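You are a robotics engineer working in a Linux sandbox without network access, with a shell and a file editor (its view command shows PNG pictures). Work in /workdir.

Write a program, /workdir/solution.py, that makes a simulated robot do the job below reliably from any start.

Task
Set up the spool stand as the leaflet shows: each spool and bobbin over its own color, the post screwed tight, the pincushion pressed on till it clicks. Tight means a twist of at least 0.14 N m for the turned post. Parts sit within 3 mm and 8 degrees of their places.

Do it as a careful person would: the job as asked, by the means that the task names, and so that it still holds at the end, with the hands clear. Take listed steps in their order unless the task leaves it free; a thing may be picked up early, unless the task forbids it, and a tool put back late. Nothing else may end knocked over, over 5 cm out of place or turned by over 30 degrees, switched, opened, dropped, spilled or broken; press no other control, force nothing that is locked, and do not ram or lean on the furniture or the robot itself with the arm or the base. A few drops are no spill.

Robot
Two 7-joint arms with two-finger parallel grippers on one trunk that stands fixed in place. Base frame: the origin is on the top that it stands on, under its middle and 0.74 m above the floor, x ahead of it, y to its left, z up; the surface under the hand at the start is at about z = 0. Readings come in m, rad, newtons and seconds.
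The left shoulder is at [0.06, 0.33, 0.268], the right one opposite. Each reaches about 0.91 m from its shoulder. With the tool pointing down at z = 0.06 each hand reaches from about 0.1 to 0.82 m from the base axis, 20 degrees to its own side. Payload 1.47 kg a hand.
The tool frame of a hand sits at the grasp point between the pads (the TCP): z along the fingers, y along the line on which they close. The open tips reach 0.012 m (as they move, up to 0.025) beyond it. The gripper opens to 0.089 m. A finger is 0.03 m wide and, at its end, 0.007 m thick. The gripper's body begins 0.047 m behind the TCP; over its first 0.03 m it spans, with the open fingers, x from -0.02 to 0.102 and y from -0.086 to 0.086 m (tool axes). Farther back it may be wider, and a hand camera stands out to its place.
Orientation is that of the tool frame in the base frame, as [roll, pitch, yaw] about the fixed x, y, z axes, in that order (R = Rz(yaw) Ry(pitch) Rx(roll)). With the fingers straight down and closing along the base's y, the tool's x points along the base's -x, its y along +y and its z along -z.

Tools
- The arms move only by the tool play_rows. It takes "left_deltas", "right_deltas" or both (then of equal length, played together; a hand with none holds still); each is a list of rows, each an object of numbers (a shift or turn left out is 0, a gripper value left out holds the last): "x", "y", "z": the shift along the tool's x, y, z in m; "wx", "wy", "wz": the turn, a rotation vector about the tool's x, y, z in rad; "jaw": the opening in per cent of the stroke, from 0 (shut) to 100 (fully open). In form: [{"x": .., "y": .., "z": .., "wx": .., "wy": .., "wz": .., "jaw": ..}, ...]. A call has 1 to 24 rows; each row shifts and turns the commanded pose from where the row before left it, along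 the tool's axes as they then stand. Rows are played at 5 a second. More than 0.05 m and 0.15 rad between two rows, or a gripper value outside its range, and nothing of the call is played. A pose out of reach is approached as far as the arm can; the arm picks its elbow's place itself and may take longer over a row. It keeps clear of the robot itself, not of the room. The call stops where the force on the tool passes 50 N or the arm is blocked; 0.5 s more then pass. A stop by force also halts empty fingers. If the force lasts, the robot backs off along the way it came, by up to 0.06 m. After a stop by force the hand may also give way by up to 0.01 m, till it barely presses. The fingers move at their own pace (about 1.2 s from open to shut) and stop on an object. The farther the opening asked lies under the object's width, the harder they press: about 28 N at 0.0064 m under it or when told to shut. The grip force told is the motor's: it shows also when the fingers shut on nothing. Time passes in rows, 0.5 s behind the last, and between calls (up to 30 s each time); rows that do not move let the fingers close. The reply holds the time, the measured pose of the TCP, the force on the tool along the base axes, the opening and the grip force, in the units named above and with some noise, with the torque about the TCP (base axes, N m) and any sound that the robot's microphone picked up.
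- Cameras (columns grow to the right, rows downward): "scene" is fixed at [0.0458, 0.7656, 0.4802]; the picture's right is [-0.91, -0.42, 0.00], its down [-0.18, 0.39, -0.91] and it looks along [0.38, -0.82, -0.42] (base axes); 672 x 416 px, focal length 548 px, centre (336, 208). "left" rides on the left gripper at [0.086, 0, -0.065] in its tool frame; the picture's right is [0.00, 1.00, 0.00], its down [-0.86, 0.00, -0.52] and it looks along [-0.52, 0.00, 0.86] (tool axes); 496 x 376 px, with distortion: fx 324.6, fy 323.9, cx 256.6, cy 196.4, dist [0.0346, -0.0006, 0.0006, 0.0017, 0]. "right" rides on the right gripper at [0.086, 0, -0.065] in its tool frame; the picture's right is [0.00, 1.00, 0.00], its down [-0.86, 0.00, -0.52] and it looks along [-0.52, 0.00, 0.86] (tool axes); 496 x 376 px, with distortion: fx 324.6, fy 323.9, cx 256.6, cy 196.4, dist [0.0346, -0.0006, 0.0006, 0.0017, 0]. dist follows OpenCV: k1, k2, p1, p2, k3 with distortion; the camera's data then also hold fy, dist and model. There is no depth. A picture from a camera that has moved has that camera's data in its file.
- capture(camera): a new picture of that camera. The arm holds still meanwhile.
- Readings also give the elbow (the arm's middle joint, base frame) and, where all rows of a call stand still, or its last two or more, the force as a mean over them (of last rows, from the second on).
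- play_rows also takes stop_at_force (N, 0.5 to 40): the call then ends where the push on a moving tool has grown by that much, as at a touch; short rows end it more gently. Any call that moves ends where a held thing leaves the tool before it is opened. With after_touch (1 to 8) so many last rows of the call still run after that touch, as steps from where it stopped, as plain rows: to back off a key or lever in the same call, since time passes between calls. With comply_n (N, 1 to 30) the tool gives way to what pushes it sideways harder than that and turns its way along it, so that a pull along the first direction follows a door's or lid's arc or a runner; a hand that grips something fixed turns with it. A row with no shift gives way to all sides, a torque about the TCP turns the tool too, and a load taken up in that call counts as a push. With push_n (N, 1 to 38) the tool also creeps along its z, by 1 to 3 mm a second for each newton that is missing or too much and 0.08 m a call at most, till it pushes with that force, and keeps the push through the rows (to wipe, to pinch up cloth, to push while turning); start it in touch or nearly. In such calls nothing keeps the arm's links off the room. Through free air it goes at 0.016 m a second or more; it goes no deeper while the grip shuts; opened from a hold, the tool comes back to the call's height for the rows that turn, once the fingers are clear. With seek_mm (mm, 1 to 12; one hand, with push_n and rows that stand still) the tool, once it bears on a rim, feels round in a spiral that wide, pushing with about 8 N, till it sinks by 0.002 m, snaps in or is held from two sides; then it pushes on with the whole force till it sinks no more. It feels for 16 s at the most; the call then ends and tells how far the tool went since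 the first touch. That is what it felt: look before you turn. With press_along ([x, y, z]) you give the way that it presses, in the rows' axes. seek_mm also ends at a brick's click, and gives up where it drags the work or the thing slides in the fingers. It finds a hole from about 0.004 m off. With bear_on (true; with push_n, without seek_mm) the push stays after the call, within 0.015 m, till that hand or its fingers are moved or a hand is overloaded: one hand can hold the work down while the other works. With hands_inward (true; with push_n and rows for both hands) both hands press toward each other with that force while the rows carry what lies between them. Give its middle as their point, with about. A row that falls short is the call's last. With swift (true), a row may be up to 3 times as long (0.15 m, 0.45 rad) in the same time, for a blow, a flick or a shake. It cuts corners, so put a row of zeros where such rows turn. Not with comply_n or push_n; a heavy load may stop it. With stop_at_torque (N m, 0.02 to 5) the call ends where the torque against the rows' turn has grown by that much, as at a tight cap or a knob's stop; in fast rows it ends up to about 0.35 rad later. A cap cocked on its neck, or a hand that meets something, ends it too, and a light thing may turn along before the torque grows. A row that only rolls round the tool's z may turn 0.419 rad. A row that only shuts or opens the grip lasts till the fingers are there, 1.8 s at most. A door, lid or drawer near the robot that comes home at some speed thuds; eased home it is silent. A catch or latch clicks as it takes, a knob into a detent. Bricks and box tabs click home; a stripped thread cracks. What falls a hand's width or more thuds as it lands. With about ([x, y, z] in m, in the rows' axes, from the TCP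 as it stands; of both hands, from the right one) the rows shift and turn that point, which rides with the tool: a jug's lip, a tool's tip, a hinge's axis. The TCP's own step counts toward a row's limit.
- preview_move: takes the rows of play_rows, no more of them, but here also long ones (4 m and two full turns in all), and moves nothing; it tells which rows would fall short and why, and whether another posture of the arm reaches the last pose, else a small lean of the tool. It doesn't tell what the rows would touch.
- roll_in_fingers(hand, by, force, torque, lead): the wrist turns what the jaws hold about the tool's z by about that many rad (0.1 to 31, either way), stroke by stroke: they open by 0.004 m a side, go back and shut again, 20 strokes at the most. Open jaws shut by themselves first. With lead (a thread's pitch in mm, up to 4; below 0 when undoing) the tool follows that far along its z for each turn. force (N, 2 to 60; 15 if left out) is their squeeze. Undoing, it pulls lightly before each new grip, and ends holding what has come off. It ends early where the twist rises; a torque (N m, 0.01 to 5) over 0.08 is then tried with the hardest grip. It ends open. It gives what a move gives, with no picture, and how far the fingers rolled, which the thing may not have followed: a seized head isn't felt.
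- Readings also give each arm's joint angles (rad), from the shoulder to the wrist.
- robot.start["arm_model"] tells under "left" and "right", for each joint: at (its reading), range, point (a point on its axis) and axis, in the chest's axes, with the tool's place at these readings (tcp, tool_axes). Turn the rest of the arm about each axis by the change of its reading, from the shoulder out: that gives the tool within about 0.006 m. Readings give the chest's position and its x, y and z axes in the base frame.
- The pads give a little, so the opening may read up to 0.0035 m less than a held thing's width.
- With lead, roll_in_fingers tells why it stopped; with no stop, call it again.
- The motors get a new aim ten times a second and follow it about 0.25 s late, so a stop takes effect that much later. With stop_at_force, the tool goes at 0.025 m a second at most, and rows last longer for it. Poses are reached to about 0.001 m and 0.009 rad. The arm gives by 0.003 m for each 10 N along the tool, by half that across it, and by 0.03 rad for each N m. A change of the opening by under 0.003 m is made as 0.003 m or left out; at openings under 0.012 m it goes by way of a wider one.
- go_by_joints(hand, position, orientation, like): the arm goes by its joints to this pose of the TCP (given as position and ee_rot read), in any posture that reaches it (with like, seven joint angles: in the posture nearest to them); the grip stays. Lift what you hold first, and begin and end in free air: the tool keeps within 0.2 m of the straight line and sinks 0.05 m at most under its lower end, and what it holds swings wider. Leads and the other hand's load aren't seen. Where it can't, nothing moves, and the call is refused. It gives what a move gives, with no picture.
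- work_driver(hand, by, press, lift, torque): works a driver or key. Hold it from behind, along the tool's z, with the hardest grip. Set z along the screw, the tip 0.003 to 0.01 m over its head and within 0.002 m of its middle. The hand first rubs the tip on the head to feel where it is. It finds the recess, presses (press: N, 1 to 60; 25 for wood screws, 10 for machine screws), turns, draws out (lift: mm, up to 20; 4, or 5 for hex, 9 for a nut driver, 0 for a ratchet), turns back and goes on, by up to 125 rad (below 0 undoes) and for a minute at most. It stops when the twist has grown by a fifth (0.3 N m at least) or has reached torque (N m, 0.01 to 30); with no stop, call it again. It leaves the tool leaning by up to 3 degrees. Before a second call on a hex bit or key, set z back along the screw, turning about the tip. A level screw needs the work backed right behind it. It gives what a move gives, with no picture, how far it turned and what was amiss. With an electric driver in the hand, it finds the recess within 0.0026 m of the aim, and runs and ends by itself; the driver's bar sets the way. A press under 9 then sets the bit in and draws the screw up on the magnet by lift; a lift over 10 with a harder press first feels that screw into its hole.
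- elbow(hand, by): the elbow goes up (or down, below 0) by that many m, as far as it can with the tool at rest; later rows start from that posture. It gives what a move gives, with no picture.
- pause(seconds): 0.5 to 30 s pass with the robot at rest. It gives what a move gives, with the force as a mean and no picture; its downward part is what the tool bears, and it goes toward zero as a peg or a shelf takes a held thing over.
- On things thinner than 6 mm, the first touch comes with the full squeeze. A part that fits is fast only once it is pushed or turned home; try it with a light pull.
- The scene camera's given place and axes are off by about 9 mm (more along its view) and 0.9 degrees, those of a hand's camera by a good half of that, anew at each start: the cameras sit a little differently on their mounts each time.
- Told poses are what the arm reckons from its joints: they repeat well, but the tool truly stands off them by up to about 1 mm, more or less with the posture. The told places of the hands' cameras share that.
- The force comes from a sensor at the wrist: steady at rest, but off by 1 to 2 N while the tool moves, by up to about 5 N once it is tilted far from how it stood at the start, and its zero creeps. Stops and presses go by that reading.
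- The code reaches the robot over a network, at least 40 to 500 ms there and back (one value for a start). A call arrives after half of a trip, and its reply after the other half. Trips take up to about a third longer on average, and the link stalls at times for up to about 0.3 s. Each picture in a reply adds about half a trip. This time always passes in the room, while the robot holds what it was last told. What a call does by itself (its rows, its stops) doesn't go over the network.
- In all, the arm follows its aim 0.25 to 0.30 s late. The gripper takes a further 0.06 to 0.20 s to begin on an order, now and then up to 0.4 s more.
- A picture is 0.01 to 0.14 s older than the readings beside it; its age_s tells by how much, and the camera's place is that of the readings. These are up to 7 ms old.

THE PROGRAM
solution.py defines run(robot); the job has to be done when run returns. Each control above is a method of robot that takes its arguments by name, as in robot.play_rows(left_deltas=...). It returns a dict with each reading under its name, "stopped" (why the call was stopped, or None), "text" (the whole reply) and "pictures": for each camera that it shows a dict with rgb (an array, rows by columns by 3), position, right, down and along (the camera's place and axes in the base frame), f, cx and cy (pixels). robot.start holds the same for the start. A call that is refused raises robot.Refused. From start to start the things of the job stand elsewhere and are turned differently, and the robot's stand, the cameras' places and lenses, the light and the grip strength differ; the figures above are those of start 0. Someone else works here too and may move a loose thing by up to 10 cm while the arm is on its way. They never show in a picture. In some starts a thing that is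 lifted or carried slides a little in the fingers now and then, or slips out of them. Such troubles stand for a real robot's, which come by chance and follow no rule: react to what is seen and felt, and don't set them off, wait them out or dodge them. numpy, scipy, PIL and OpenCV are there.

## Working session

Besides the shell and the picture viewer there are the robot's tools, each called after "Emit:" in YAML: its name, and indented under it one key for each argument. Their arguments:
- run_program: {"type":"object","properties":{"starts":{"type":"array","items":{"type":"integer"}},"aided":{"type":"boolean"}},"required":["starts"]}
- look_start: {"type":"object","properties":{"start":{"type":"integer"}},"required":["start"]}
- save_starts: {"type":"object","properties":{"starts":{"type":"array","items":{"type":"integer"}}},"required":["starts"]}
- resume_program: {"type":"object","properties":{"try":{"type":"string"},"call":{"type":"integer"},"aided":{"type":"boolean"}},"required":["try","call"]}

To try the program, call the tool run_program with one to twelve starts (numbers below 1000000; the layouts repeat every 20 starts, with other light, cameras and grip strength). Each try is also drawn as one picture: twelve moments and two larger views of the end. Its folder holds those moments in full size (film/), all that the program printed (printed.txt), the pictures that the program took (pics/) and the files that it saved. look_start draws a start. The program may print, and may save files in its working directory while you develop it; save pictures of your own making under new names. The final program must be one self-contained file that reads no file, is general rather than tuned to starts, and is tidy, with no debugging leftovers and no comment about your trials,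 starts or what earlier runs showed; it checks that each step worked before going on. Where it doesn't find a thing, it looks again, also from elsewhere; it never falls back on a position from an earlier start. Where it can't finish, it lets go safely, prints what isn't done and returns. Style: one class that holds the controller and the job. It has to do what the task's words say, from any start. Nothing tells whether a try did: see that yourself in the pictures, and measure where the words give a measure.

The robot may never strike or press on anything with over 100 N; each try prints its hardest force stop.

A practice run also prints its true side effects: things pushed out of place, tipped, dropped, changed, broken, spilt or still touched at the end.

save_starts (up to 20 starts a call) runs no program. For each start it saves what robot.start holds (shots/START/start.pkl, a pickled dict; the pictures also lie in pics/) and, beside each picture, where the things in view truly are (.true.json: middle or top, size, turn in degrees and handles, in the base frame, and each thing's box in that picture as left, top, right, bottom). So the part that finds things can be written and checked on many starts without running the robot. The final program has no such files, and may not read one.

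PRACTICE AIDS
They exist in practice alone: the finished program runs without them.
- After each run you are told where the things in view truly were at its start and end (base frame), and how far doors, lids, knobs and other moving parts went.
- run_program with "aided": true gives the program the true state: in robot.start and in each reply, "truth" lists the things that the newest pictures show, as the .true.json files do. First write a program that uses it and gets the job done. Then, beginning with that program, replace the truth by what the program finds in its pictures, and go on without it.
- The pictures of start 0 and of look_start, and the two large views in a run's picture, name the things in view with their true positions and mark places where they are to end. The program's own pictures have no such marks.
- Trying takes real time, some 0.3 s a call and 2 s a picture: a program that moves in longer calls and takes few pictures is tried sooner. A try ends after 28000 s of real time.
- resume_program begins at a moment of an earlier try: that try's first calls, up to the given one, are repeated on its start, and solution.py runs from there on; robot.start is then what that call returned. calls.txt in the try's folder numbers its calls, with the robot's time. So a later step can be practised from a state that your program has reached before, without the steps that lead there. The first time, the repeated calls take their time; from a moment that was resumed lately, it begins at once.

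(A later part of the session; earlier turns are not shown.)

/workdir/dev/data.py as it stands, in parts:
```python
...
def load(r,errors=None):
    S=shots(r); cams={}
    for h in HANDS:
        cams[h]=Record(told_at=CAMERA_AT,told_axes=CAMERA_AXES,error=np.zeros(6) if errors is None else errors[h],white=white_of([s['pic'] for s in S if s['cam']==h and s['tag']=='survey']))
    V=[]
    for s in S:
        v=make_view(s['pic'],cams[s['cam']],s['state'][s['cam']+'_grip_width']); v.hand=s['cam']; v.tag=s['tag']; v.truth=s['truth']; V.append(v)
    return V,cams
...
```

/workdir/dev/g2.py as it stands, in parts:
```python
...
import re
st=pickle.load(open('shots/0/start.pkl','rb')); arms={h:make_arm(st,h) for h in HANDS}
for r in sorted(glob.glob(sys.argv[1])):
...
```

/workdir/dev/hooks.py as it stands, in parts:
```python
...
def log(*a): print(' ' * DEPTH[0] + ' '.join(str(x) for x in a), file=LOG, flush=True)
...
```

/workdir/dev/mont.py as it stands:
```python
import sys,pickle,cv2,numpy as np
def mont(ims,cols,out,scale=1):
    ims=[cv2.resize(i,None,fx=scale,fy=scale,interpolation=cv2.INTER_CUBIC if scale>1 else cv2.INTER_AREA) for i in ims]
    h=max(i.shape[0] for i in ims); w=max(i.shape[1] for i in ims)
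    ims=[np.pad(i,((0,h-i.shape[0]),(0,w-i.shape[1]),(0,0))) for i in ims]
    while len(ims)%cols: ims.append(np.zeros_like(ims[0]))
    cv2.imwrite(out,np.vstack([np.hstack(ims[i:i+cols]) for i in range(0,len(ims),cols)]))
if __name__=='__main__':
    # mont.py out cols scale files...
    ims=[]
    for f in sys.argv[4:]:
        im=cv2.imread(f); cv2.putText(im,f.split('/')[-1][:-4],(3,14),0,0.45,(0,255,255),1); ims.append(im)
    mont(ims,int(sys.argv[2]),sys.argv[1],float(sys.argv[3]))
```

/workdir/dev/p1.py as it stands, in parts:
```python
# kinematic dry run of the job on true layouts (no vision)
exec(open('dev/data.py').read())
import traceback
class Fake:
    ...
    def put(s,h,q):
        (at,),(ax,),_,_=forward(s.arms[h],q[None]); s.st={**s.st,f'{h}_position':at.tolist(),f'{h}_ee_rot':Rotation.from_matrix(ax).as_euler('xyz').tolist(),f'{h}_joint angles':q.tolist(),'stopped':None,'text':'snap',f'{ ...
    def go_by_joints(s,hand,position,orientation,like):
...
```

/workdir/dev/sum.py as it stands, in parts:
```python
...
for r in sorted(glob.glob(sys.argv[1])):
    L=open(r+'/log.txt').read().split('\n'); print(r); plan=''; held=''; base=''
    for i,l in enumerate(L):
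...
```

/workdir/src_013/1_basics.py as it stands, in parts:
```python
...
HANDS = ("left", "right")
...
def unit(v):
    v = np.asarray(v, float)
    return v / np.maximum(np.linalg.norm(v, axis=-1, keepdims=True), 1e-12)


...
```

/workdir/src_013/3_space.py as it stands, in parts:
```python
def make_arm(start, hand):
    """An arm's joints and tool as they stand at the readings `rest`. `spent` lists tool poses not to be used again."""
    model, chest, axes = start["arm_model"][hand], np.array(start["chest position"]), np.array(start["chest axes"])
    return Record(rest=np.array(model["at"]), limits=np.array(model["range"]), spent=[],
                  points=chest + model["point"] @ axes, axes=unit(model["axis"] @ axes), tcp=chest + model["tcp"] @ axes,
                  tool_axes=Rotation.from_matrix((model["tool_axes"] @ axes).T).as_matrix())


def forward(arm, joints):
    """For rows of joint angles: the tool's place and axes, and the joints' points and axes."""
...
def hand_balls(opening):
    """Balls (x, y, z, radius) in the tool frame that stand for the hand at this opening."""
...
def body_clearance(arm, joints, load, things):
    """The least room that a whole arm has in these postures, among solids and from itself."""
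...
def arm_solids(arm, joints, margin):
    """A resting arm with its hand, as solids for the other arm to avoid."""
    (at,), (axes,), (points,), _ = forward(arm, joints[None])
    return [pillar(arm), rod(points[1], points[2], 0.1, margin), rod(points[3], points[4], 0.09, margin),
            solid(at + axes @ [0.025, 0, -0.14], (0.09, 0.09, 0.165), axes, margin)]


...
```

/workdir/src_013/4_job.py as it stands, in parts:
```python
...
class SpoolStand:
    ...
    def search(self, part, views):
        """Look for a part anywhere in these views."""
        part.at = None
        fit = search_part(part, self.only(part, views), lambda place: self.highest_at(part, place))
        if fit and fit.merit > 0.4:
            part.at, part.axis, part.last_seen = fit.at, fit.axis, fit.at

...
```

View /workdir/runs/013_start54/film.png

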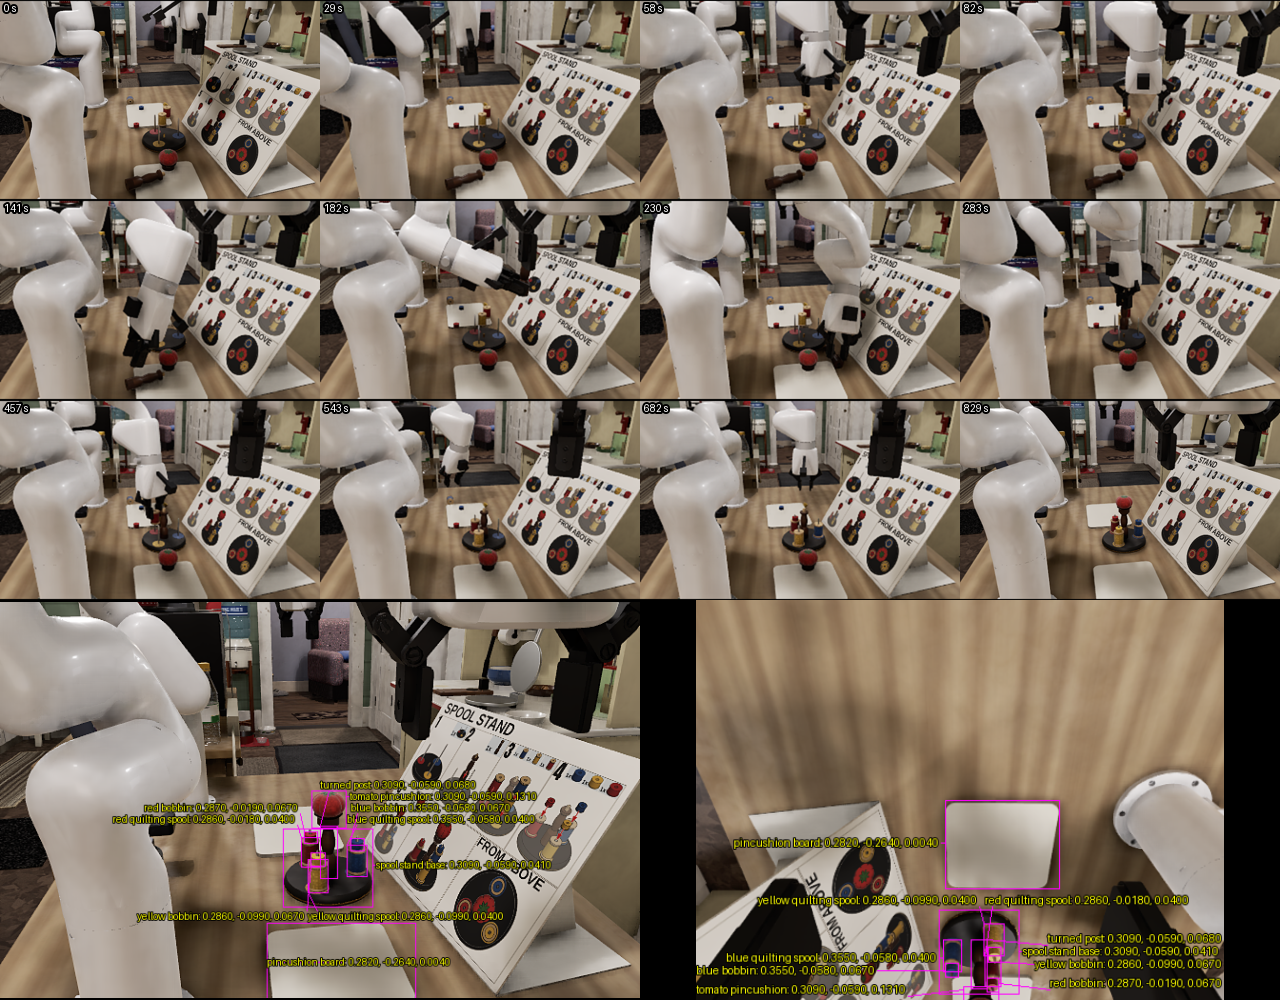

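```bash
cd /workdir && cat > dev/c1.py <<'E'
exec(open('dev/data.py').read())
import re
st=pickle.load(open('shots/0/start.pkl','rb'))
def cases(pat):
    for r in sorted(glob.glob(pat)):
        n=int(r.split('start')[1]); st=pickle.load(open(f'shots/{n%20}/start.pkl','rb')); arms={h:make_arm(st,h) for h in HANDS}; Q={h:np.array(st[h+'_joint angles']) for h in HANDS}; last=None
        if not os.path.exists(r+'/log.txt'): continue
        for l in open(r+'/log.txt'):
            m=re.search(r'#(\d+) t\d+ (\w+) (\w) .* q\[([^\]]*)\]',l)
            if m:
                h={'l':'left','r':'right'}[m.group(3)]; Q[h]=np.array(m.group(4).split(),float)
                yield r,int(m.group(1)),h,arms,dict(Q),('would meet' in l and re.search(r'would meet ([^;]*)',l).group(1))
def chain(arm,q):
    (at,),(ax,),(P,),(A,)=forward(arm,q[None]); return np.vstack([P[0]*[1,1,0],P,at]),A
def segdist(a,b):
    t=np.linspace(0,1,21)[:,None]; return np.linalg.norm((a[0]+t*(a[1]-a[0]))[:,None]-(b[0]+t*(b[1]-b[0])),axis=-1).min()
if __name__=='__main__':
  prev=None
  for r,n,h,arms,Q,why in cases('runs/01[1-9]_*'):
    if why and (prev is None or np.abs(prev-Q[h]).max()>0.02):
        prev=Q[h]; o=HANDS[1-HANDS.index(h)]; a,_=chain(arms[h],Q[h]); b,_=chain(arms[o],Q[o])
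        D=np.array([[segdist(a[i:i+2],b[j:j+2]) for j in range(len(b)-1)] for i in range(len(a)-1)]); i,j=np.unravel_index(D.argmin(),D.shape)
        print(r[5:],n,h,why,'min %.3f'%D.min(),'mine',i,'other',j,'| model room %.3f'%body_clearance(arms[h],Q[h][None],hand_balls(0.03),arm_solids(arms[o],Q[o],0.0))[0], 'wrist',np.round(a[5:8],2).tolist(),'other',np.round(b[2:6],2).tolist())
E
python dev/c1.py; python - <<'E'
import pickle,numpy as np
for L in (0,1,14,15,18):
    st=pickle.load(open(f'/workdir/shots/{L}/start.pkl','rb')); print(L,np.round(st['arm_model']['left']['point'][:2],3).tolist(),np.round(st['arm_model']['right']['point'][:2],3).tolist(),st['chest position'])
print(np.round(st['arm_model']['left']['range'],2).tolist())
E
```

```text
011_start24 79 left the other arm min 0.186 mine 4 other 2 | model room -0.000 wrist [[0.18, -0.2, 0.34], [0.18, -0.2, 0.34], [0.25, -0.2, 0.24]] other [[0.06, -0.33, 0.27], [-0.08, -0.27, 0.52], [-0.04, -0.3, 0.55], [0.26, -0.46, 0.61]]
011_start24 123 right the robot's body min 0.506 mine 4 other 2 | model room 0.030 wrist [[0.15, -0.17, 0.29], [0.15, -0.17, 0.29], [0.26, -0.16, 0.26]] other [[0.06, 0.33, 0.27], [-0.1, 0.27, 0.51], [-0.06, 0.29, 0.54], [0.26, 0.43, 0.61]]
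013_start52 59 left the other arm min 0.230 mine 6 other 0 | model room 0.030 wrist [[0.15, -0.11, 0.34], [0.15, -0.11, 0.34], [0.22, -0.17, 0.26]] other [[0.06, -0.33, 0.27], [-0.08, -0.27, 0.52], [-0.04, -0.3, 0.55], [0.26, -0.47, 0.61]]
013_start54 61 left the other arm min 0.221 mine 6 other 0 | model room 0.030 wrist [[0.17, -0.11, 0.37], [0.17, -0.11, 0.37], [0.23, -0.19, 0.29]] other [[0.06, -0.33, 0.27], [-0.08, -0.27, 0.52], [-0.04, -0.29, 0.55], [0.26, -0.46, 0.61]]
013_start54 64 left the other arm min 0.211 mine 6 other 0 | model room 0.027 wrist [[0.16, -0.11, 0.38], [0.16, -0.11, 0.38], [0.22, -0.19, 0.3]] other [[0.06, -0.33, 0.27], [-0.08, -0.27, 0.52], [-0.04, -0.29, 0.55], [0.26, -0.46, 0.61]]
013_start55 49 left the other arm min 0.170 mine 6 other 0 | model room 0.030 wrist [[0.18, -0.12, 0.31], [0.18, -0.12, 0.31], [0.17, -0.2, 0.22]] other [[0.06, -0.33, 0.27], [-0.08, -0.29, 0.52], [-0.05, -0.31, 0.55], [0.26, -0.47, 0.61]]
013_start55 245 left the other arm min 0.189 mine 6 other 0 | model room 0.030 wrist [[0.19, -0.11, 0.34], [0.19, -0.11, 0.34], [0.19, -0.2, 0.25]] other [[0.06, -0.33, 0.27], [-0.07, -0.27, 0.52], [-0.04, -0.29, 0.55], [0.26, -0.47, 0.61]]
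013_start55 258 left the other arm min 0.186 mine 6 other 0 | model room 0.030 wrist [[0.19, -0.11, 0.34], [0.19, -0.11, 0.34], [0.19, -0.2, 0.25]] other [[0.06, -0.33, 0.27], [-0.08, -0.27, 0.52], [-0.04, -0.29, 0.55], [0.26, -0.46, 0.61]]
013_start55 271 left the other arm min 0.187 mine 6 other 0 | model room 0.030 wrist [[0.19, -0.11, 0.34], [0.19, -0.11, 0.34], [0.19, -0.2, 0.25]] other [[0.06, -0.33, 0.27], [-0.08, -0.27, 0.52], [-0.04, -0.29, 0.55], [0.26, -0.46, 0.61]]
013_start66 61 left the other arm min 0.200 mine 6 other 1 | model room 0.023 wrist [[0.17, -0.12, 0.38], [0.17, -0.12, 0.38], [0.21, -0.21, 0.3]] other [[0.06, -0.33, 0.27], [-0.08, -0.27, 0.52], [-0.04, -0.3, 0.55], [0.26, -0.46, 0.61]]
0 [[0.06, 0.33, 0.0], [0.06, 0.33, 0.0]] [[0.06, -0.33, 0.0], [0.06, -0.33, 0.0]] [-0.0001, -0.0001, 0.2681]
1 [[0.06, 0.33, 0.0], [0.06, 0.33, 0.0]] [[0.06, -0.33, 0.0], [0.06, -0.33, 0.0]] [0.0001, 0.0002, 0.2681]
14 [[0.06, 0.33, 0.0], [0.06, 0.33, 0.0]] [[0.06, -0.33, 0.0], [0.06, -0.33, 0.0]] [-0.0, 0.0001, 0.2681]
15 [[0.06, 0.33, 0.0], [0.06, 0.33, 0.0]] [[0.06, -0.33, 0.0], [0.06, -0.33, 0.0]] [-0.0001, 0.0002, 0.268]
18 [[0.06, 0.33, 0.0], [0.06, 0.33, 0.0]] [[0.06, -0.33, 0.0], [0.06, -0.33, 0.0]] [-0.0001, 0.0002, 0.2679]
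[[-3.05, 3.05], [-2.02, 2.06], [-3.05, 3.05], [-0.05, 3.16], [-3.05, 3.05], [-1.66, 3.11], [-3.05, 3.05]]
```

```bash
cd /workdir && cat > dev/c2.py <<'E'
__name__='x'
exec(open('dev/c1.py').read())
rows=[];prev=None
for r,n,h,arms,Q,why in cases('runs/01[1-9]_*'):
    if prev is not None and np.abs(prev-Q[h]).max()<0.02: continue
    prev=Q[h]
    o=HANDS[1-HANDS.index(h)]; (at,),(ax,),(P,),(A,)=forward(arms[h],Q[h][None]); S=arms[o].points[0]
    (_,),(_,),(Po,),(Ao,)=forward(arms[o],Q[o][None])
    d=np.linalg.norm
    fl=at-0.2*ax[:,2]
    cam=at+ax@[0.092,0,-0.083]
    f=[d(P[5]-S),d(P[6]-S),d(fl-S),d(at-S),d(cam-S),segdist(np.array([P[6],at]),np.array([S*[1,1,0],S])),segdist(np.array([P[5],P[6]]),Po[[1,2]])]
    if min(f[:3])<0.29 or why: rows.append((min(f[:3]),r[5:],n,h[0],why or '',np.round(f,3),np.round(Q[h],2),np.round(Q[o][:3],2)))
for x in sorted(rows,key=lambda x:x[0]): print(*x[1:])
E
python dev/c2.py | cut -c1-200 | head -70
```

```text
011_start0 611 r  [0.189 0.192 0.173 0.296 0.304 0.178 0.18 ] [ 1.32  0.79 -0.02  1.44 -0.14  0.88  1.39] [-0.32 -0.6  -0.09]
011_start0 610 r  [0.199 0.181 0.174 0.264 0.289 0.179 0.178] [ 1.32  0.72 -0.02  1.42 -0.13  0.97  1.38] [-0.32 -0.6  -0.09]
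011_start0 608 r  [0.202 0.18  0.176 0.259 0.286 0.179 0.178] [ 1.32  0.71 -0.02  1.41 -0.13  0.99  1.37] [-0.32 -0.6  -0.09]
013_start55 49 l the other arm [0.245 0.177 0.176 0.251 0.201 0.17  0.177] [ 1.    0.48  0.37  1.95 -1.83  0.6   2.11] [-0.29 -0.54 -0.2 ]
011_start0 614 r  [0.205 0.18  0.177 0.256 0.285 0.179 0.178] [ 1.32  0.7  -0.02  1.41 -0.14  0.99  1.38] [-0.32 -0.6  -0.09]
013_start57 34 l  [0.217 0.198 0.179 0.302 0.31  0.196 0.196] [ 1.35  0.56 -0.04  1.65 -0.33  1.15  2.27] [-0.43 -0.54 -0.1 ]
012_start47 196 r  [0.229 0.18  0.179 0.253 0.194 0.178 0.18 ] [ 1.23  0.51  0.1   1.77 -0.06  0.87  0.04] [-0.21 -0.61 -0.16]
012_start47 194 r  [0.233 0.179 0.181 0.244 0.188 0.178 0.179] [ 1.23  0.49  0.1   1.76 -0.06  0.9   0.04] [-0.21 -0.61 -0.16]
012_start47 197 r  [0.22  0.193 0.179 0.287 0.22  0.176 0.192] [ 1.23  0.59  0.1   1.79 -0.07  0.77  0.05] [-0.21 -0.61 -0.16]
012_start47 200 r  [0.234 0.179 0.181 0.244 0.188 0.178 0.179] [ 1.22  0.49  0.11  1.76 -0.07  0.89  0.04] [-0.21 -0.61 -0.16]
012_start50 184 r  [0.242 0.184 0.181 0.26  0.283 0.183 0.184] [ 1.34  0.43 -0.02  1.9  -0.23  0.7   1.68] [-0.31 -0.6  -0.09]
012_start50 181 r  [0.236 0.2   0.182 0.301 0.303 0.183 0.2  ] [ 1.35  0.54 -0.04  1.92 -0.26  0.56  1.72] [-0.31 -0.6  -0.09]
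013_start57 33 l  [0.226 0.197 0.183 0.29  0.307 0.197 0.197] [ 1.35  0.53 -0.04  1.63 -0.32  1.2   2.25] [-0.43 -0.54 -0.1 ]
012_start50 180 r  [0.242 0.19  0.183 0.272 0.291 0.187 0.19 ] [ 1.34  0.45 -0.03  1.91 -0.24  0.67  1.69] [-0.31 -0.6  -0.09]
012_start47 198 r  [0.223 0.198 0.184 0.293 0.227 0.181 0.197] [ 1.23  0.6   0.09  1.79 -0.08  0.75  0.05] [-0.21 -0.61 -0.16]
012_start50 182 r  [0.236 0.204 0.184 0.309 0.308 0.183 0.204] [ 1.35  0.56 -0.04  1.92 -0.26  0.55  1.72] [-0.31 -0.6  -0.09]
013_start66 61 l the other arm [0.26  0.2   0.186 0.295 0.231 0.2   0.2  ] [ 1.51  0.34 -0.2   1.9  -1.38  0.82  1.24] [-0.38 -0.54 -0.13]
013_start55 258 l the other arm [0.264 0.186 0.186 0.255 0.225 0.186 0.186] [ 0.95  0.41  0.39  1.96 -1.74  0.61  2.03] [-0.42 -0.53 -0.1 ]
012_start46 59 l  [0.22  0.195 0.187 0.28  0.207 0.166 0.194] [ 1.01  0.6   0.48  1.99 -2.01  1.07  2.42] [-0.38 -0.54 -0.13]
011_start24 79 l the other arm [0.188 0.234 0.188 0.378 0.331 0.232 0.186] [ 0.78  0.83  0.85  1.53 -1.29  2.    2.82] [-0.38 -0.54 -0.13]
013_start55 271 l the other arm [0.266 0.188 0.188 0.256 0.225 0.187 0.188] [ 0.92  0.41  0.42  1.97 -1.74  0.61  2.03] [-0.42 -0.53 -0.1 ]
012_start50 178 r  [0.249 0.191 0.189 0.261 0.287 0.189 0.191] [ 1.31  0.42 -0.    1.93 -0.19  0.65  1.62] [-0.31 -0.6  -0.09]
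013_start55 245 l the other arm [0.267 0.19  0.19  0.258 0.224 0.189 0.19 ] [ 0.96  0.4   0.37  1.97 -1.75  0.6   2.  ] [-0.43 -0.53 -0.1 ]
011_start24 93 l  [0.191 0.255 0.206 0.402 0.346 0.237 0.191] [ 1.43  0.7  -0.12  1.65 -0.79  1.4   2.72] [-0.39 -0.54 -0.13]
011_start24 110 l  [0.191 0.253 0.205 0.401 0.345 0.238 0.191] [ 1.39  0.69 -0.07  1.64 -0.82  1.44  2.72] [-0.39 -0.54 -0.13]
012_start50 177 r  [0.258 0.191 0.196 0.246 0.283 0.191 0.191] [ 1.31  0.37 -0.    1.92 -0.18  0.71  1.61] [-0.31 -0.6  -0.09]
011_start24 91 l  [0.191 0.252 0.204 0.398 0.345 0.238 0.191] [ 1.43  0.68 -0.12  1.65 -0.79  1.42  2.7 ] [-0.39 -0.54 -0.13]
012_start46 67 l  [0.221 0.201 0.191 0.285 0.208 0.166 0.199] [ 0.96  0.64  0.54  1.99 -2.05  1.11  2.42] [-0.38 -0.54 -0.13]
011_start24 104 l  [0.192 0.254 0.206 0.401 0.346 0.239 0.192] [ 1.38  0.69 -0.06  1.64 -0.82  1.44  2.72] [-0.39 -0.54 -0.13]
011_start24 66 l  [0.192 0.252 0.204 0.399 0.346 0.237 0.192] [ 1.43  0.68 -0.12  1.66 -0.79  1.4   2.7 ] [-0.38 -0.53 -0.13]
012_start50 306 l  [0.251 0.193 0.196 0.251 0.183 0.193 0.193] [ 1.24  0.42  0.07  1.85 -0.04  0.87 -0.08] [-0.41 -0.54 -0.11]
013_start54 64 l the other arm [0.263 0.211 0.194 0.31  0.284 0.211 0.211] [ 1.58  0.32 -0.27  1.94 -1.46  0.89  1.99] [-0.42 -0.53 -0.1 ]
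011_start24 103 l  [0.196 0.238 0.194 0.38  0.339 0.235 0.194] [ 1.44  0.61 -0.12  1.64 -0.79  1.48  2.64] [-0.39 -0.54 -0.13]
011_start24 97 l  [0.194 0.257 0.209 0.404 0.349 0.242 0.194] [ 1.43  0.69 -0.13  1.65 -0.79  1.41  2.7 ] [-0.39 -0.54 -0.13]
012_start41 152 l  [0.253 0.204 0.194 0.289 0.175 0.2   0.204] [ 1.25  0.38  0.09  1.98 -0.13  0.9  -0.41] [-0.4  -0.54 -0.12]
011_start24 105 l  [0.195 0.273 0.223 0.422 0.356 0.24  0.195] [ 1.38  0.78 -0.07  1.62 -0.83  1.38  2.77] [-0.39 -0.54 -0.13]
012_start50 312 l  [0.252 0.195 0.198 0.254 0.184 0.194 0.195] [ 1.22  0.42  0.09  1.86 -0.04  0.87 -0.09] [-0.41 -0.54 -0.11]
012_start50 284 l  [0.28  0.195 0.201 0.249 0.173 0.183 0.195] [ 1.13  0.31  0.21  2.14 -0.38  0.45 -1.44] [-0.43 -0.53 -0.1 ]
011_start24 109 l  [0.196 0.276 0.226 0.425 0.358 0.24  0.196] [ 1.38  0.79 -0.07  1.62 -0.82  1.38  2.77] [-0.39 -0.54 -0.13]
011_start24 61 l  [0.196 0.272 0.222 0.421 0.356 0.24  0.196] [ 1.42  0.77 -0.12  1.64 -0.8   1.35  2.76] [-0.38 -0.53 -0.13]
011_start24 47 l  [0.196 0.254 0.206 0.4   0.348 0.24  0.196] [ 1.4   0.67 -0.09  1.66 -0.81  1.41  2.71] [-0.38 -0.53 -0.13]
011_start24 65 l  [0.197 0.275 0.225 0.424 0.358 0.239 0.197] [ 1.42  0.78 -0.12  1.64 -0.8   1.34  2.76] [-0.38 -0.53 -0.13]
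013_start66 62 l  [0.274 0.206 0.197 0.289 0.239 0.206 0.206] [ 1.5   0.29 -0.18  1.88 -1.34  0.84  1.16] [-0.38 -0.54 -0.13]
012_start46 60 l  [0.221 0.207 0.197 0.291 0.212 0.165 0.204] [ 0.97  0.67  0.53  1.98 -2.07  1.12  2.45] [-0.38 -0.54 -0.13]
011_start24 60 l  [0.197 0.255 0.208 0.402 0.35  0.242 0.197] [ 1.42  0.67 -0.12  1.66 -0.8   1.4   2.7 ] [-0.38 -0.53 -0.13]
011_start24 94 l  [0.197 0.279 0.229 0.429 0.36  0.24  0.197] [ 1.42  0.8  -0.12  1.63 -0.79  1.35  2.77] [-0.39 -0.54 -0.13]
012_start50 309 l  [0.242 0.208 0.198 0.293 0.217 0.196 0.208] [ 1.23  0.52  0.07  1.88 -0.05  0.74 -0.08] [-0.41 -0.54 -0.11]
011_start24 106 l  [0.198 0.282 0.232 0.431 0.361 0.239 0.198] [ 1.38  0.82 -0.07  1.61 -0.83  1.36  2.79] [-0.39 -0.54 -0.13]
012_start40 215 r  [0.217 0.199 0.198 0.266 0.239 0.196 0.197] [ 1.22  0.76  0.07  1.35 -0.05  1.04 -0.05] [-0.32 -0.6  -0.09]
012_start40 216 r  [0.207 0.212 0.198 0.302 0.262 0.195 0.2  ] [ 1.22  0.83  0.07  1.38 -0.06  0.94 -0.05] [-0.32 -0.6  -0.09]
012_start50 278 l  [0.283 0.198 0.204 0.249 0.172 0.188 0.198] [ 1.15  0.3   0.18  2.14 -0.37  0.45 -1.45] [-0.43 -0.53 -0.1 ]
011_start24 50 l  [0.199 0.277 0.227 0.426 0.359 0.24  0.199] [ 1.42  0.78 -0.12  1.65 -0.8   1.33  2.77] [-0.38 -0.53 -0.13]
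011_start24 53 l  [0.199 0.257 0.209 0.403 0.351 0.244 0.199] [ 1.43  0.66 -0.13  1.68 -0.79  1.4   2.7 ] [-0.38 -0.53 -0.13]
012_start50 280 l  [0.279 0.199 0.201 0.258 0.18  0.187 0.199] [ 1.16  0.33  0.17  2.14 -0.39  0.43 -1.43] [-0.43 -0.53 -0.1 ]
012_start51 171 l  [0.276 0.206 0.199 0.286 0.207 0.202 0.206] [ 1.29  0.25  0.14  2.2  -0.25  0.72 -1.26] [-0.42 -0.53 -0.1 ]
012_start41 150 l  [0.254 0.212 0.199 0.303 0.189 0.205 0.212] [ 1.25  0.4   0.08  2.   -0.13  0.86 -0.41] [-0.4  -0.54 -0.12]
012_start51 169 l  [0.274 0.21  0.199 0.295 0.215 0.202 0.21 ] [ 1.3   0.28  0.13  2.21 -0.26  0.68 -1.24] [-0.42 -0.53 -0.1 ]
013_start54 61 l the other arm [0.263 0.221 0.199 0.327 0.296 0.221 0.221] [ 1.57  0.35 -0.29  1.93 -1.44  0.88  2.01] [-0.42 -0.53 -0.1 ]
011_start24 111 l  [0.219 0.235 0.199 0.363 0.343 0.235 0.205] [ 1.38  0.52 -0.03  1.59 -0.82  1.61  2.57] [-0.39 -0.54 -0.13]
012_start50 308 l  [0.251 0.199 0.199 0.264 0.194 0.198 0.199] [ 1.23  0.44  0.07  1.86 -0.04  0.85 -0.09] [-0.41 -0.54 -0.11]
011_start24 51 l  [0.199 0.28  0.23  0.429 0.361 0.238 0.199] [ 1.42  0.8  -0.12  1.64 -0.8   1.32  2.78] [-0.38 -0.53 -0.13]
011_start24 62 l  [0.199 0.28  0.23  0.43  0.361 0.239 0.199] [ 1.42  0.8  -0.12  1.64 -0.8   1.33  2.78] [-0.38 -0.53 -0.13]
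012_start51 168 l  [0.279 0.203 0.199 0.276 0.199 0.201 0.203] [ 1.23  0.22  0.21  2.19 -0.25  0.77 -1.26] [-0.42 -0.53 -0.1 ]
013_start57 38 l  [0.278 0.2   0.221 0.208 0.193 0.189 0.2  ] [ 1.17  0.39  0.15  1.67 -0.08  1.07 -2.57] [-0.43 -0.54 -0.1 ]
011_start24 59 l  [0.206 0.243 0.2   0.383 0.346 0.241 0.204] [ 1.43  0.58 -0.12  1.66 -0.79  1.47  2.64] [-0.38 -0.53 -0.13]
012_start50 310 l  [0.241 0.214 0.2   0.304 0.225 0.197 0.213] [ 1.23  0.54  0.07  1.89 -0.05  0.72 -0.08] [-0.41 -0.54 -0.11]
012_start40 220 r  [0.233 0.2   0.208 0.246 0.23  0.2   0.2  ] [ 1.21  0.72  0.08  1.31 -0.06  1.11 -0.05] [-0.32 -0.6  -0.09]
012_start40 219 r  [0.222 0.2   0.201 0.262 0.237 0.199 0.199] [ 1.21  0.75  0.08  1.34 -0.06  1.06 -0.05] [-0.32 -0.6  -0.09]
011_start24 160 l  [0.245 0.224 0.2   0.332 0.282 0.219 0.223] [ 1.48  0.35 -0.02  2.11 -1.39  1.2   2.41] [-0.38 -0.54 -0.13]
013_start57 36 l  [0.252 0.2   0.201 0.264 0.303 0.2   0.2  ] [ 1.35  0.47 -0.03  1.56 -0.31  1.32  2.22] [-0.43 -0.54 -0.1 ]Traceback (most recent call last):
  File "/workdir/dev/c2.py", line 14, in <module>
    for x in sorted(rows,key=lambda x:x[0]): print(*x[1:])
                                             ~~~~~^^^^^^^^
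BrokenPipeError: [Errno 32] Broken pipe
```

```bash
cd /workdir && cat > dev/c3.py <<'E'
__name__='x'
exec(open('dev/c1.py').read())
D=[];prev=None
for r,n,h,arms,Q,why in cases('runs/01[1-9]_*'):
    if prev is not None and np.abs(prev-Q[h]).max()<0.02: continue
    prev=Q[h]
    o=HANDS[1-HANDS.index(h)]; (at,),(ax,),(P,),(A,)=forward(arms[h],Q[h][None]); S=arms[o].points[0]
    (_,),(_,),(Po,),(Ao,)=forward(arms[o],Q[o][None])
    if min(np.linalg.norm(P[5]-S),np.linalg.norm(P[6]-S))<0.32 and why!="the robot's body": D.append((bool(why),at,ax,P,A,Po,Ao,r[5:],n,h))
stop=np.array([d[0] for d in D]); print(len(D),stop.sum())
at,ax,P,A,Po,Ao=(np.array([d[k] for d in D]) for k in range(1,7))
print('J2 axis other',np.round(Ao[stop][1,1],2),'J7 pt in tool',np.round((P[0,6]-at[0])@ax[0],3),'J6 pt',np.round((P[0,5]-at[0])@ax[0],3))
res=[]
for k in np.arange(-0.12,0.121,0.02):
  for up in (0,0.1,0.2):
    for m in np.arange(-0.1,0.101,0.02):
      for zb in (-0.17,-0.2,-0.23,-0.26,-0.29,-0.32):
        u=unit(Po[:,2]-Po[:,1]); t=np.linspace(0,up,5)
        sh=(Po[:,1]+k*Ao[:,1])[:,None]+t[:,None]*u[:,None]
        pts=np.stack([at+zb*ax[:,:,2]+m*A[:,5],P[:,5]],1)
        d=np.linalg.norm(sh[:,:,None]-pts[:,None],axis=-1).min(axis=(1,2))
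        res.append(((d[~stop]<d[stop].max()).sum(),d[stop].max()-d[stop].min(),round(k,2),up,round(m,2),zb,np.round(d[stop],3),round(d[~stop].min(),3)))
for x in sorted(res,key=lambda x:x[0]+x[1]*1000)[:15]: print(x)
E
python dev/c3.py
```

```text
667 9
J2 axis other [ 0.38  0.92 -0.  ] J7 pt in tool [ 0.    0.   -0.15] J6 pt [-0.015  0.075 -0.247]
(np.int64(6), np.float64(0.012297857663526424), np.float64(0.08), 0.1, np.float64(0.0), -0.23, array([0.108, 0.11 , 0.114, 0.107, 0.103, 0.115, 0.111, 0.114, 0.105]), np.float64(0.111))
(np.int64(8), np.float64(0.015420243152166363), np.float64(0.08), 0, np.float64(0.0), -0.23, array([0.108, 0.11 , 0.118, 0.117, 0.103, 0.118, 0.114, 0.116, 0.115]), np.float64(0.111))
(np.int64(9), np.float64(0.017536900424355864), np.float64(0.1), 0.2, np.float64(0.0), -0.23, array([0.101, 0.09 , 0.098, 0.089, 0.083, 0.098, 0.095, 0.097, 0.089]), np.float64(0.095))
(np.int64(8), np.float64(0.01869066122762615), np.float64(0.1), 0, np.float64(0.0), -0.23, array([0.101, 0.09 , 0.102, 0.101, 0.083, 0.098, 0.095, 0.097, 0.101]), np.float64(0.095))
(np.int64(10), np.float64(0.017536900424355864), np.float64(0.1), 0.1, np.float64(0.0), -0.23, array([0.101, 0.09 , 0.097, 0.089, 0.083, 0.095, 0.092, 0.094, 0.089]), np.float64(0.095))
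(np.int64(13), np.float64(0.01493101962400585), np.float64(0.08), 0.2, np.float64(0.0), -0.23, array([0.108, 0.11 , 0.115, 0.107, 0.103, 0.118, 0.114, 0.116, 0.105]), np.float64(0.111))
(np.int64(11), np.float64(0.018635557007318615), np.float64(0.04), 0.1, np.float64(0.02), -0.23, array([0.144, 0.142, 0.148, 0.141, 0.13 , 0.146, 0.142, 0.145, 0.14 ]), np.float64(0.132))
(np.int64(11), np.float64(0.018635557007318615), np.float64(0.04), 0.2, np.float64(0.02), -0.23, array([0.144, 0.142, 0.148, 0.141, 0.13 , 0.146, 0.143, 0.145, 0.14 ]), np.float64(0.132))
(np.int64(14), np.float64(0.015777052748307846), np.float64(0.06), 0.1, np.float64(0.0), -0.23, array([0.119, 0.129, 0.132, 0.125, 0.123, 0.135, 0.131, 0.133, 0.122]), np.float64(0.123))
(np.int64(13), np.float64(0.016865632506358946), np.float64(0.02), 0.1, np.float64(0.02), -0.23, array([0.157, 0.161, 0.166, 0.16 , 0.15 , 0.165, 0.162, 0.164, 0.158]), np.float64(0.15))
(np.int64(13), np.float64(0.016865632506358946), np.float64(0.02), 0.2, np.float64(0.02), -0.23, array([0.157, 0.161, 0.166, 0.16 , 0.15 , 0.166, 0.162, 0.165, 0.158]), np.float64(0.15))
(np.int64(21), np.float64(0.009136168211277634), np.float64(0.12), 0, np.float64(-0.02), -0.23, array([0.08 , 0.079, 0.082, 0.082, 0.078, 0.087, 0.083, 0.085, 0.08 ]), np.float64(0.072))
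(np.int64(11), np.float64(0.022434100654854974), np.float64(0.06), 0.1, np.float64(0.02), -0.23, array([0.133, 0.123, 0.131, 0.124, 0.11 , 0.126, 0.123, 0.125, 0.124]), np.float64(0.116))
(np.int64(11), np.float64(0.022434100654854974), np.float64(0.06), 0.2, np.float64(0.02), -0.23, array([0.133, 0.123, 0.131, 0.124, 0.11 , 0.127, 0.124, 0.126, 0.124]), np.float64(0.116))
(np.int64(16), np.float64(0.018029618612668497), np.float64(0.06), 0, np.float64(0.0), -0.23, array([0.119, 0.129, 0.136, 0.134, 0.123, 0.137, 0.133, 0.136, 0.131]), np.float64(0.123))
```

```bash
cd /workdir && grep -n "#6[5-7]\|^6[5-7]" runs/013_start54/calls.txt | cut -c1-300; sed -n '/> install post/,/> thread_on/p' runs/013_start57/log.txt | grep -v "fit_base\|check_base\|base True" | cut -c1-210 | head -90
```

```text
65:65 187.2 s play_rows
66:66 192.7 s play_rows
67:67 198.2 s play_rows
> install post
 > measure post
  #44 t133 go_b l   p[483.3 164.7 280.2] w88.9 F[-0.3  0.1  0. ] q[ 0.57 -0.12 -0.14  2.03 -0.14  1.18  0.64]   
  #45 t136 go_b l   p[330.4 459.3 360.1] w88.9 F[-0.1  0.1  0.2] q[-0.31 -0.6  -0.09  2.19 -0.05  1.54  0.14]   
  #46 t138 go_b r   p[ 251.9 -251.7  114.3] w88.9 F[-0.1  0.  -0.2] q[ 0.95 -0.91 -0.63  2.98 -0.54  1.12  0.3 ]   
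  #47 capture right
  #48 t143 go_b r   p[ 235.4 -236.4  113.5] w88.9 F[ 0.2 -0.4  0.6] q[ 0.64 -0.61  0.14  2.92 -0.21  1.1   2.44]   
  #49 capture right
  measure_part [ 235.6 -261.1   18.5] [ 0.25 -0.96  0.11] merit 0.77 share 0.93 seen [1. 1.] matched [0.65 0.64]
  post at [ 235.6 -261.1   18.5] tilt 84 az -75 | ERR [-0.4  0.9 -0.5] true tilt 84 (#49)
 > plan post
  NONE
 > measure pincushion
  #50 t149 go_b r   p[ 228.5 -306.9  125.4] w88.9 F[ 0.5 -0.6  0.2] q[ 0.35 -0.73  0.07  2.94 -0.18  1.24  2.58]   
  #51 capture right
  #52 t156 go_b r   p[ 228.5 -349.5  125.4] w88.9 F[ 0.1  0.  -0.1] q[-0.23 -0.75 -0.19  2.95  0.12  1.23 -2.5 ]   
  #53 capture right
  measure_part [ 217.1 -327.7   30.9] [-0.2  -0.04  0.98] merit 0.55 share 0.49 seen [1. 1.] matched [0.47 0.56]
  pincushion at [ 217.1 -327.7   30.9] tilt 11 az -169 | ERR [ 1.1  0.3 -1.1] true tilt 0 (#53)
 > plan pincushion
  right cost 0.9+0.1 lean 27->38 open 64 hold [ 3.7  0.  16.7] [-0.61 -0.   -0.79] drop 0 rest [212. -24.  32.] 0
 > grip right pincushion
  #54 t163 play r 1  p[ 228.5 -349.5  125.4] w63.8 F[-0.1  0.   0.1] q[-0.23 -0.75 -0.19  2.95  0.12  1.23 -2.5 ]   
  #55 t167 go_b r   p[ 220.4 -325.1  112.3] w63.8 F[ 0.3 -0.8  0.6] q[ 0.22 -0.55  0.    2.88 -0.15  1.26 -0.13]   
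  #56 capture right
  fit_outline [ 217.1 -327.6   31.1] [-0.22 -0.05  0.97] merit 0.51 share 0.54 seen [1.   1.   0.99] matched [0.47 0.48 0.35]
  #57 t169 play r 1  p[ 220.1 -325.1  103.4] w63.8 F[ 0.4 -0.7  0.6] q[ 0.22 -0.56  0.    2.91 -0.15  1.21 -0.13]   
  #58 t174 play r 24 {'stop_at_force': 4.0} p[ 219.2 -325.4   55.2] w63.8 F[ 0.3 -0.8  0.4] q[ 0.21 -0.38  0.    2.96 -0.17  0.98 -0.1 ]   
  #59 t176 play r 4 {'stop_at_force': 4.0} p[ 219.3 -325.3   47.4] w63.8 F[ 0.2 -0.9  0.4] q[ 0.2  -0.35  0.    2.97 -0.18  0.94 -0.09]   
  #60 t178 play r 1  p[ 219.4 -325.2   47.6] w49.8 F[ 0.3 -0.8  0.7] q[ 0.2  -0.35  0.    2.97 -0.18  0.94 -0.09]   
  held [ 4.2  0.  16.3] [-0.609 -0.    -0.793] pincushion at [ 217.  -327.2   31.1] tilt 13 az -167 | ERR [ 1.   0.8 -0.9] true tilt 0 (#56)
 #61 t180 play r 4  p[ 219.2 -325.6  112.8] w49.8 F[ 0.5 -0.7 -0.3] q[ 0.22 -0.59  0.    2.9  -0.14  1.25 -0.14]   
 > set_down right pincushion
  #62 t181 play r 2  p[ 218.8 -325.7  137.4] w49.8 F[ 0.6 -0.8 -0.2] q[ 0.22 -0.65  0.    2.86 -0.14  1.35 -0.15]   
  #63 t183 go_b r   p[209.9 -15.9 122.7] w49.8 F[ 0.  -0.9  0.1] q[ 1.23  0.2   0.1   2.14 -0.32  1.4  -0.35]   
  #64 t185 play r 2  p[210.1 -17.2  97.2] w49.8 F[-0.1 -0.7  0.4] q[ 1.22  0.25  0.1   2.16 -0.33  1.34 -0.33]   
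  > check_hold right
   #65 capture right
   fit_held [ 4.5  0.1 16.7] [-0.61  0.   -0.79] merit 0.36 share 0.96 seen [0.83] matched [0.25]
   held [ 4.5  0.1 16.7] [-0.609  0.    -0.793] pincushion at [211.9 -23.5  81.1] tilt 0 az -36 | ERR [-0.1  1.5 -1.9] true tilt 13 (#65)
  #66 t187 play r 1  p[209.8 -17.3  98. ] w49.8 F[ 0.2 -1.   0.4] q[ 1.22  0.24  0.1   2.16 -0.33  1.34 -0.33]   
  #67 t193 play r 24 {'stop_at_force': 2.5} p[210.3 -18.4  50.5] w49.8 F[ 0.1 -0.9  0.2] q[ 1.22  0.35  0.1   2.18 -0.35  1.23 -0.29]   
  #68 t194 play r 4 {'stop_at_force': 2.5} p[210.5 -18.   49.8] w49.8 F[ 0.  -0.8  1.3] q[ 1.22  0.35  0.1   2.18 -0.36  1.23 -0.29] stopped in row 2 (right hand): the force on the tool changed by as much as wa
  #69 t196 play r 4 {'stop_at_force': 2.5} p[210.5 -18.   49.8] w49.8 F[ 0.3 -0.9  1.3] q[ 1.22  0.35  0.1   2.18 -0.36  1.23 -0.29] stopped in row 3 (right hand): the force on the tool changed by as much as wa
  > release right
   #70 t197 play r 1  p[210.5 -17.9  49.7] w74.5 F[ 0.  -0.8  0.9] q[ 1.22  0.35  0.1   2.18 -0.36  1.23 -0.28]   
   #71 t199 play r 3  p[210.5 -18.2  64.7] w74.5 F[ 0.2 -0.8  0.7] q[ 1.22  0.32  0.1   2.18 -0.35  1.26 -0.29]   
   #72 t200 play r 3  p[209.8 -18.1 115.2] w74.5 F[ 0.2 -0.7  0.5] q[ 1.21  0.21  0.12  2.15 -0.33  1.39 -0.33]   
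 > measure post
  #73 t202 play r 1  p[209.9 -18.  114.9] w88.9 F[ 0.  -0.8  0.6] q[ 1.21  0.22  0.12  2.15 -0.33  1.39 -0.33]   
  #74 t204 go_b r   p[ 252.1 -251.9  114.5] w88.9 F[ 0.2 -0.1  0.2] q[ 0.95 -0.91 -0.63  2.98 -0.54  1.12  0.3 ]   
  #75 capture right
  ** tomato pincushion moved [0.212, -0.025, 0.083] (#65) -> [0.213, -0.032, 0.032] tilt 0
  #76 t208 go_b r   p[ 235.6 -236.3  113.6] w88.9 F[ 0.1 -0.4  0.2] q[ 0.63 -0.61  0.14  2.92 -0.21  1.1   2.43]   
  #77 capture right
  measure_part [ 235.5 -261.2   18.2] [ 0.26 -0.96  0.1 ] merit 0.75 share 0.93 seen [1. 1.] matched [0.58 0.67]
  post at [ 235.5 -261.2   18.2] tilt 84 az -75 | ERR [-0.5  0.8 -0.8] true tilt 84 (#77)
 > plan post
  NONE
 > recover
 > measure post
  #78 t216 go_b r   p[ 253.8 -256.5  114.2] w88.9 F[ 0.2 -0.2  0. ] q[ 1.02 -0.97 -0.75  2.97 -0.63  1.17  0.6 ]   
  #79 capture right
  #80 t220 go_b r   p[ 235.5 -236.4  113.5] w88.9 F[ 0.3 -0.6  0.3] q[ 0.65 -0.61  0.13  2.92 -0.22  1.1   2.44]   
  #81 capture right
  measure_part [ 234.8 -260.8   18.7] [ 0.27 -0.96  0.1 ] merit 0.70 share 0.93 seen [1. 1.] matched [0.7  0.47]
  post at [ 234.8 -260.8   18.7] tilt 84 az -74 | ERR [-1.2  1.2 -0.3] true tilt 84 (#81)
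 > plan post
  right cost 4.5+0.1 lean 54->30 open 33 hold [-17.1   0.   -3.3] [-0.5  -0.   -0.87] drop 0 rest [212.   84.   57.5] 0
 > grip right post
  #82 t225 play r 1  p[ 235.4 -236.5  113.3] w32.7 F[ 0.3 -0.5  0.2] q[ 0.65 -0.61  0.13  2.92 -0.22  1.1   2.44]   
  #83 t232 go_b r   p[ 231.2 -249.2  145.5] w32.7 F[-0.3 -0.8  0.1] q[-1.04 -0.55  0.61  2.86  0.81  1.66 -2.81]   
  #84 t233 play r 3  p[ 231.5 -248.6   95.2] w32.7 F[ 0.2 -0.6  0.3] q[-1.05 -0.32  0.68  2.9   0.84  1.41 -2.87]   
  #85 capture right
  fit_outline [ 235.2 -261.2   18.9] [ 0.26 -0.96  0.09] merit 0.68 share 0.89 seen [1.   1.   0.53] matched [0.54 0.55 0.5 ]
  #86 t235 play r 1  p[ 232.  -249.1   85.8] w32.7 F[-0.1 -0.7  0.3] q[-1.07 -0.25  0.69  2.9   0.84  1.36 -2.89]   
  #87 t241 play r 24 {'stop_at_force': 4.0} p[ 232.1 -249.4   39.9] w32.7 F[-0.1 -0.6  0.1] q[-1.07  0.04  0.7   2.89  0.81  1.08 -2.92]   
  #88 t242 play r 4 {'stop_at_force': 4.0} p[ 231.9 -249.6   31.3] w32.7 F[-0.2 -0.5  0.7] q[-1.07  0.09  0.7   2.88  0.8   1.03 -2.93]   
  #89 t244 play r 1  p[ 232.1 -249.7   31.6] w27.0 F[ 0.  -0.8  0.7] q[-1.07  0.09  0.7   2.88  0.8   1.03 -2.93]   
  held [-17.2  -0.   -2.3] [-0.5   -0.    -0.866] post at [ 235.3 -261.1   18.9] tilt 85 az -74 | ERR [-0.7  0.9 -0.1] true tilt 84 (#85)
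 #90 t246 play r 4  p[ 231.8 -249.4   96.6] w27.0 F[-0.3 -0.6 -0.5] q[-1.09 -0.32  0.7   2.9   0.84  1.43 -2.88]   
 > set_down right post
  #91 t247 play r 2  p[ 232.  -249.3  121.6] w27.0 F[ 0.2 -0.8 -0.2] q[-1.06 -0.44  0.65  2.88  0.83  1.55 -2.85]   
  #92 t252 go_b r   p[224.6  87.7 120.7] w27.0 F[ 0.5 -1.   0.4] q[0.91 0.35 0.12 1.92 0.33 1.28 0.62]   
  #93 t254 play r 2  p[224.7  87.4  96.2] w27.0 F[ 0.6 -0.9  0.5] q[0.91 0.39 0.13 1.94 0.33 1.22 0.6 ]   
  > check_hold right
   #94 capture right
   fit_held [-18.   -0.4  -3.7] [-0.5   0.   -0.87] merit 0.47 share 0.81 seen [0.32] matched [0.72]
   held [-18.   -0.4  -3.7] [-0.5    0.    -0.866] post at [211.3  84.3 108.4] tilt 0 az -173 | ERR [0.3 1.3 0.4] true tilt 0 (#94)
  #95 t256 play r 1  p[225.3  86.7  95.1] w27.0 F[ 0.4 -0.7  0.2] q[0.91 0.39 0.12 1.94 0.33 1.22 0.6 ]   
```

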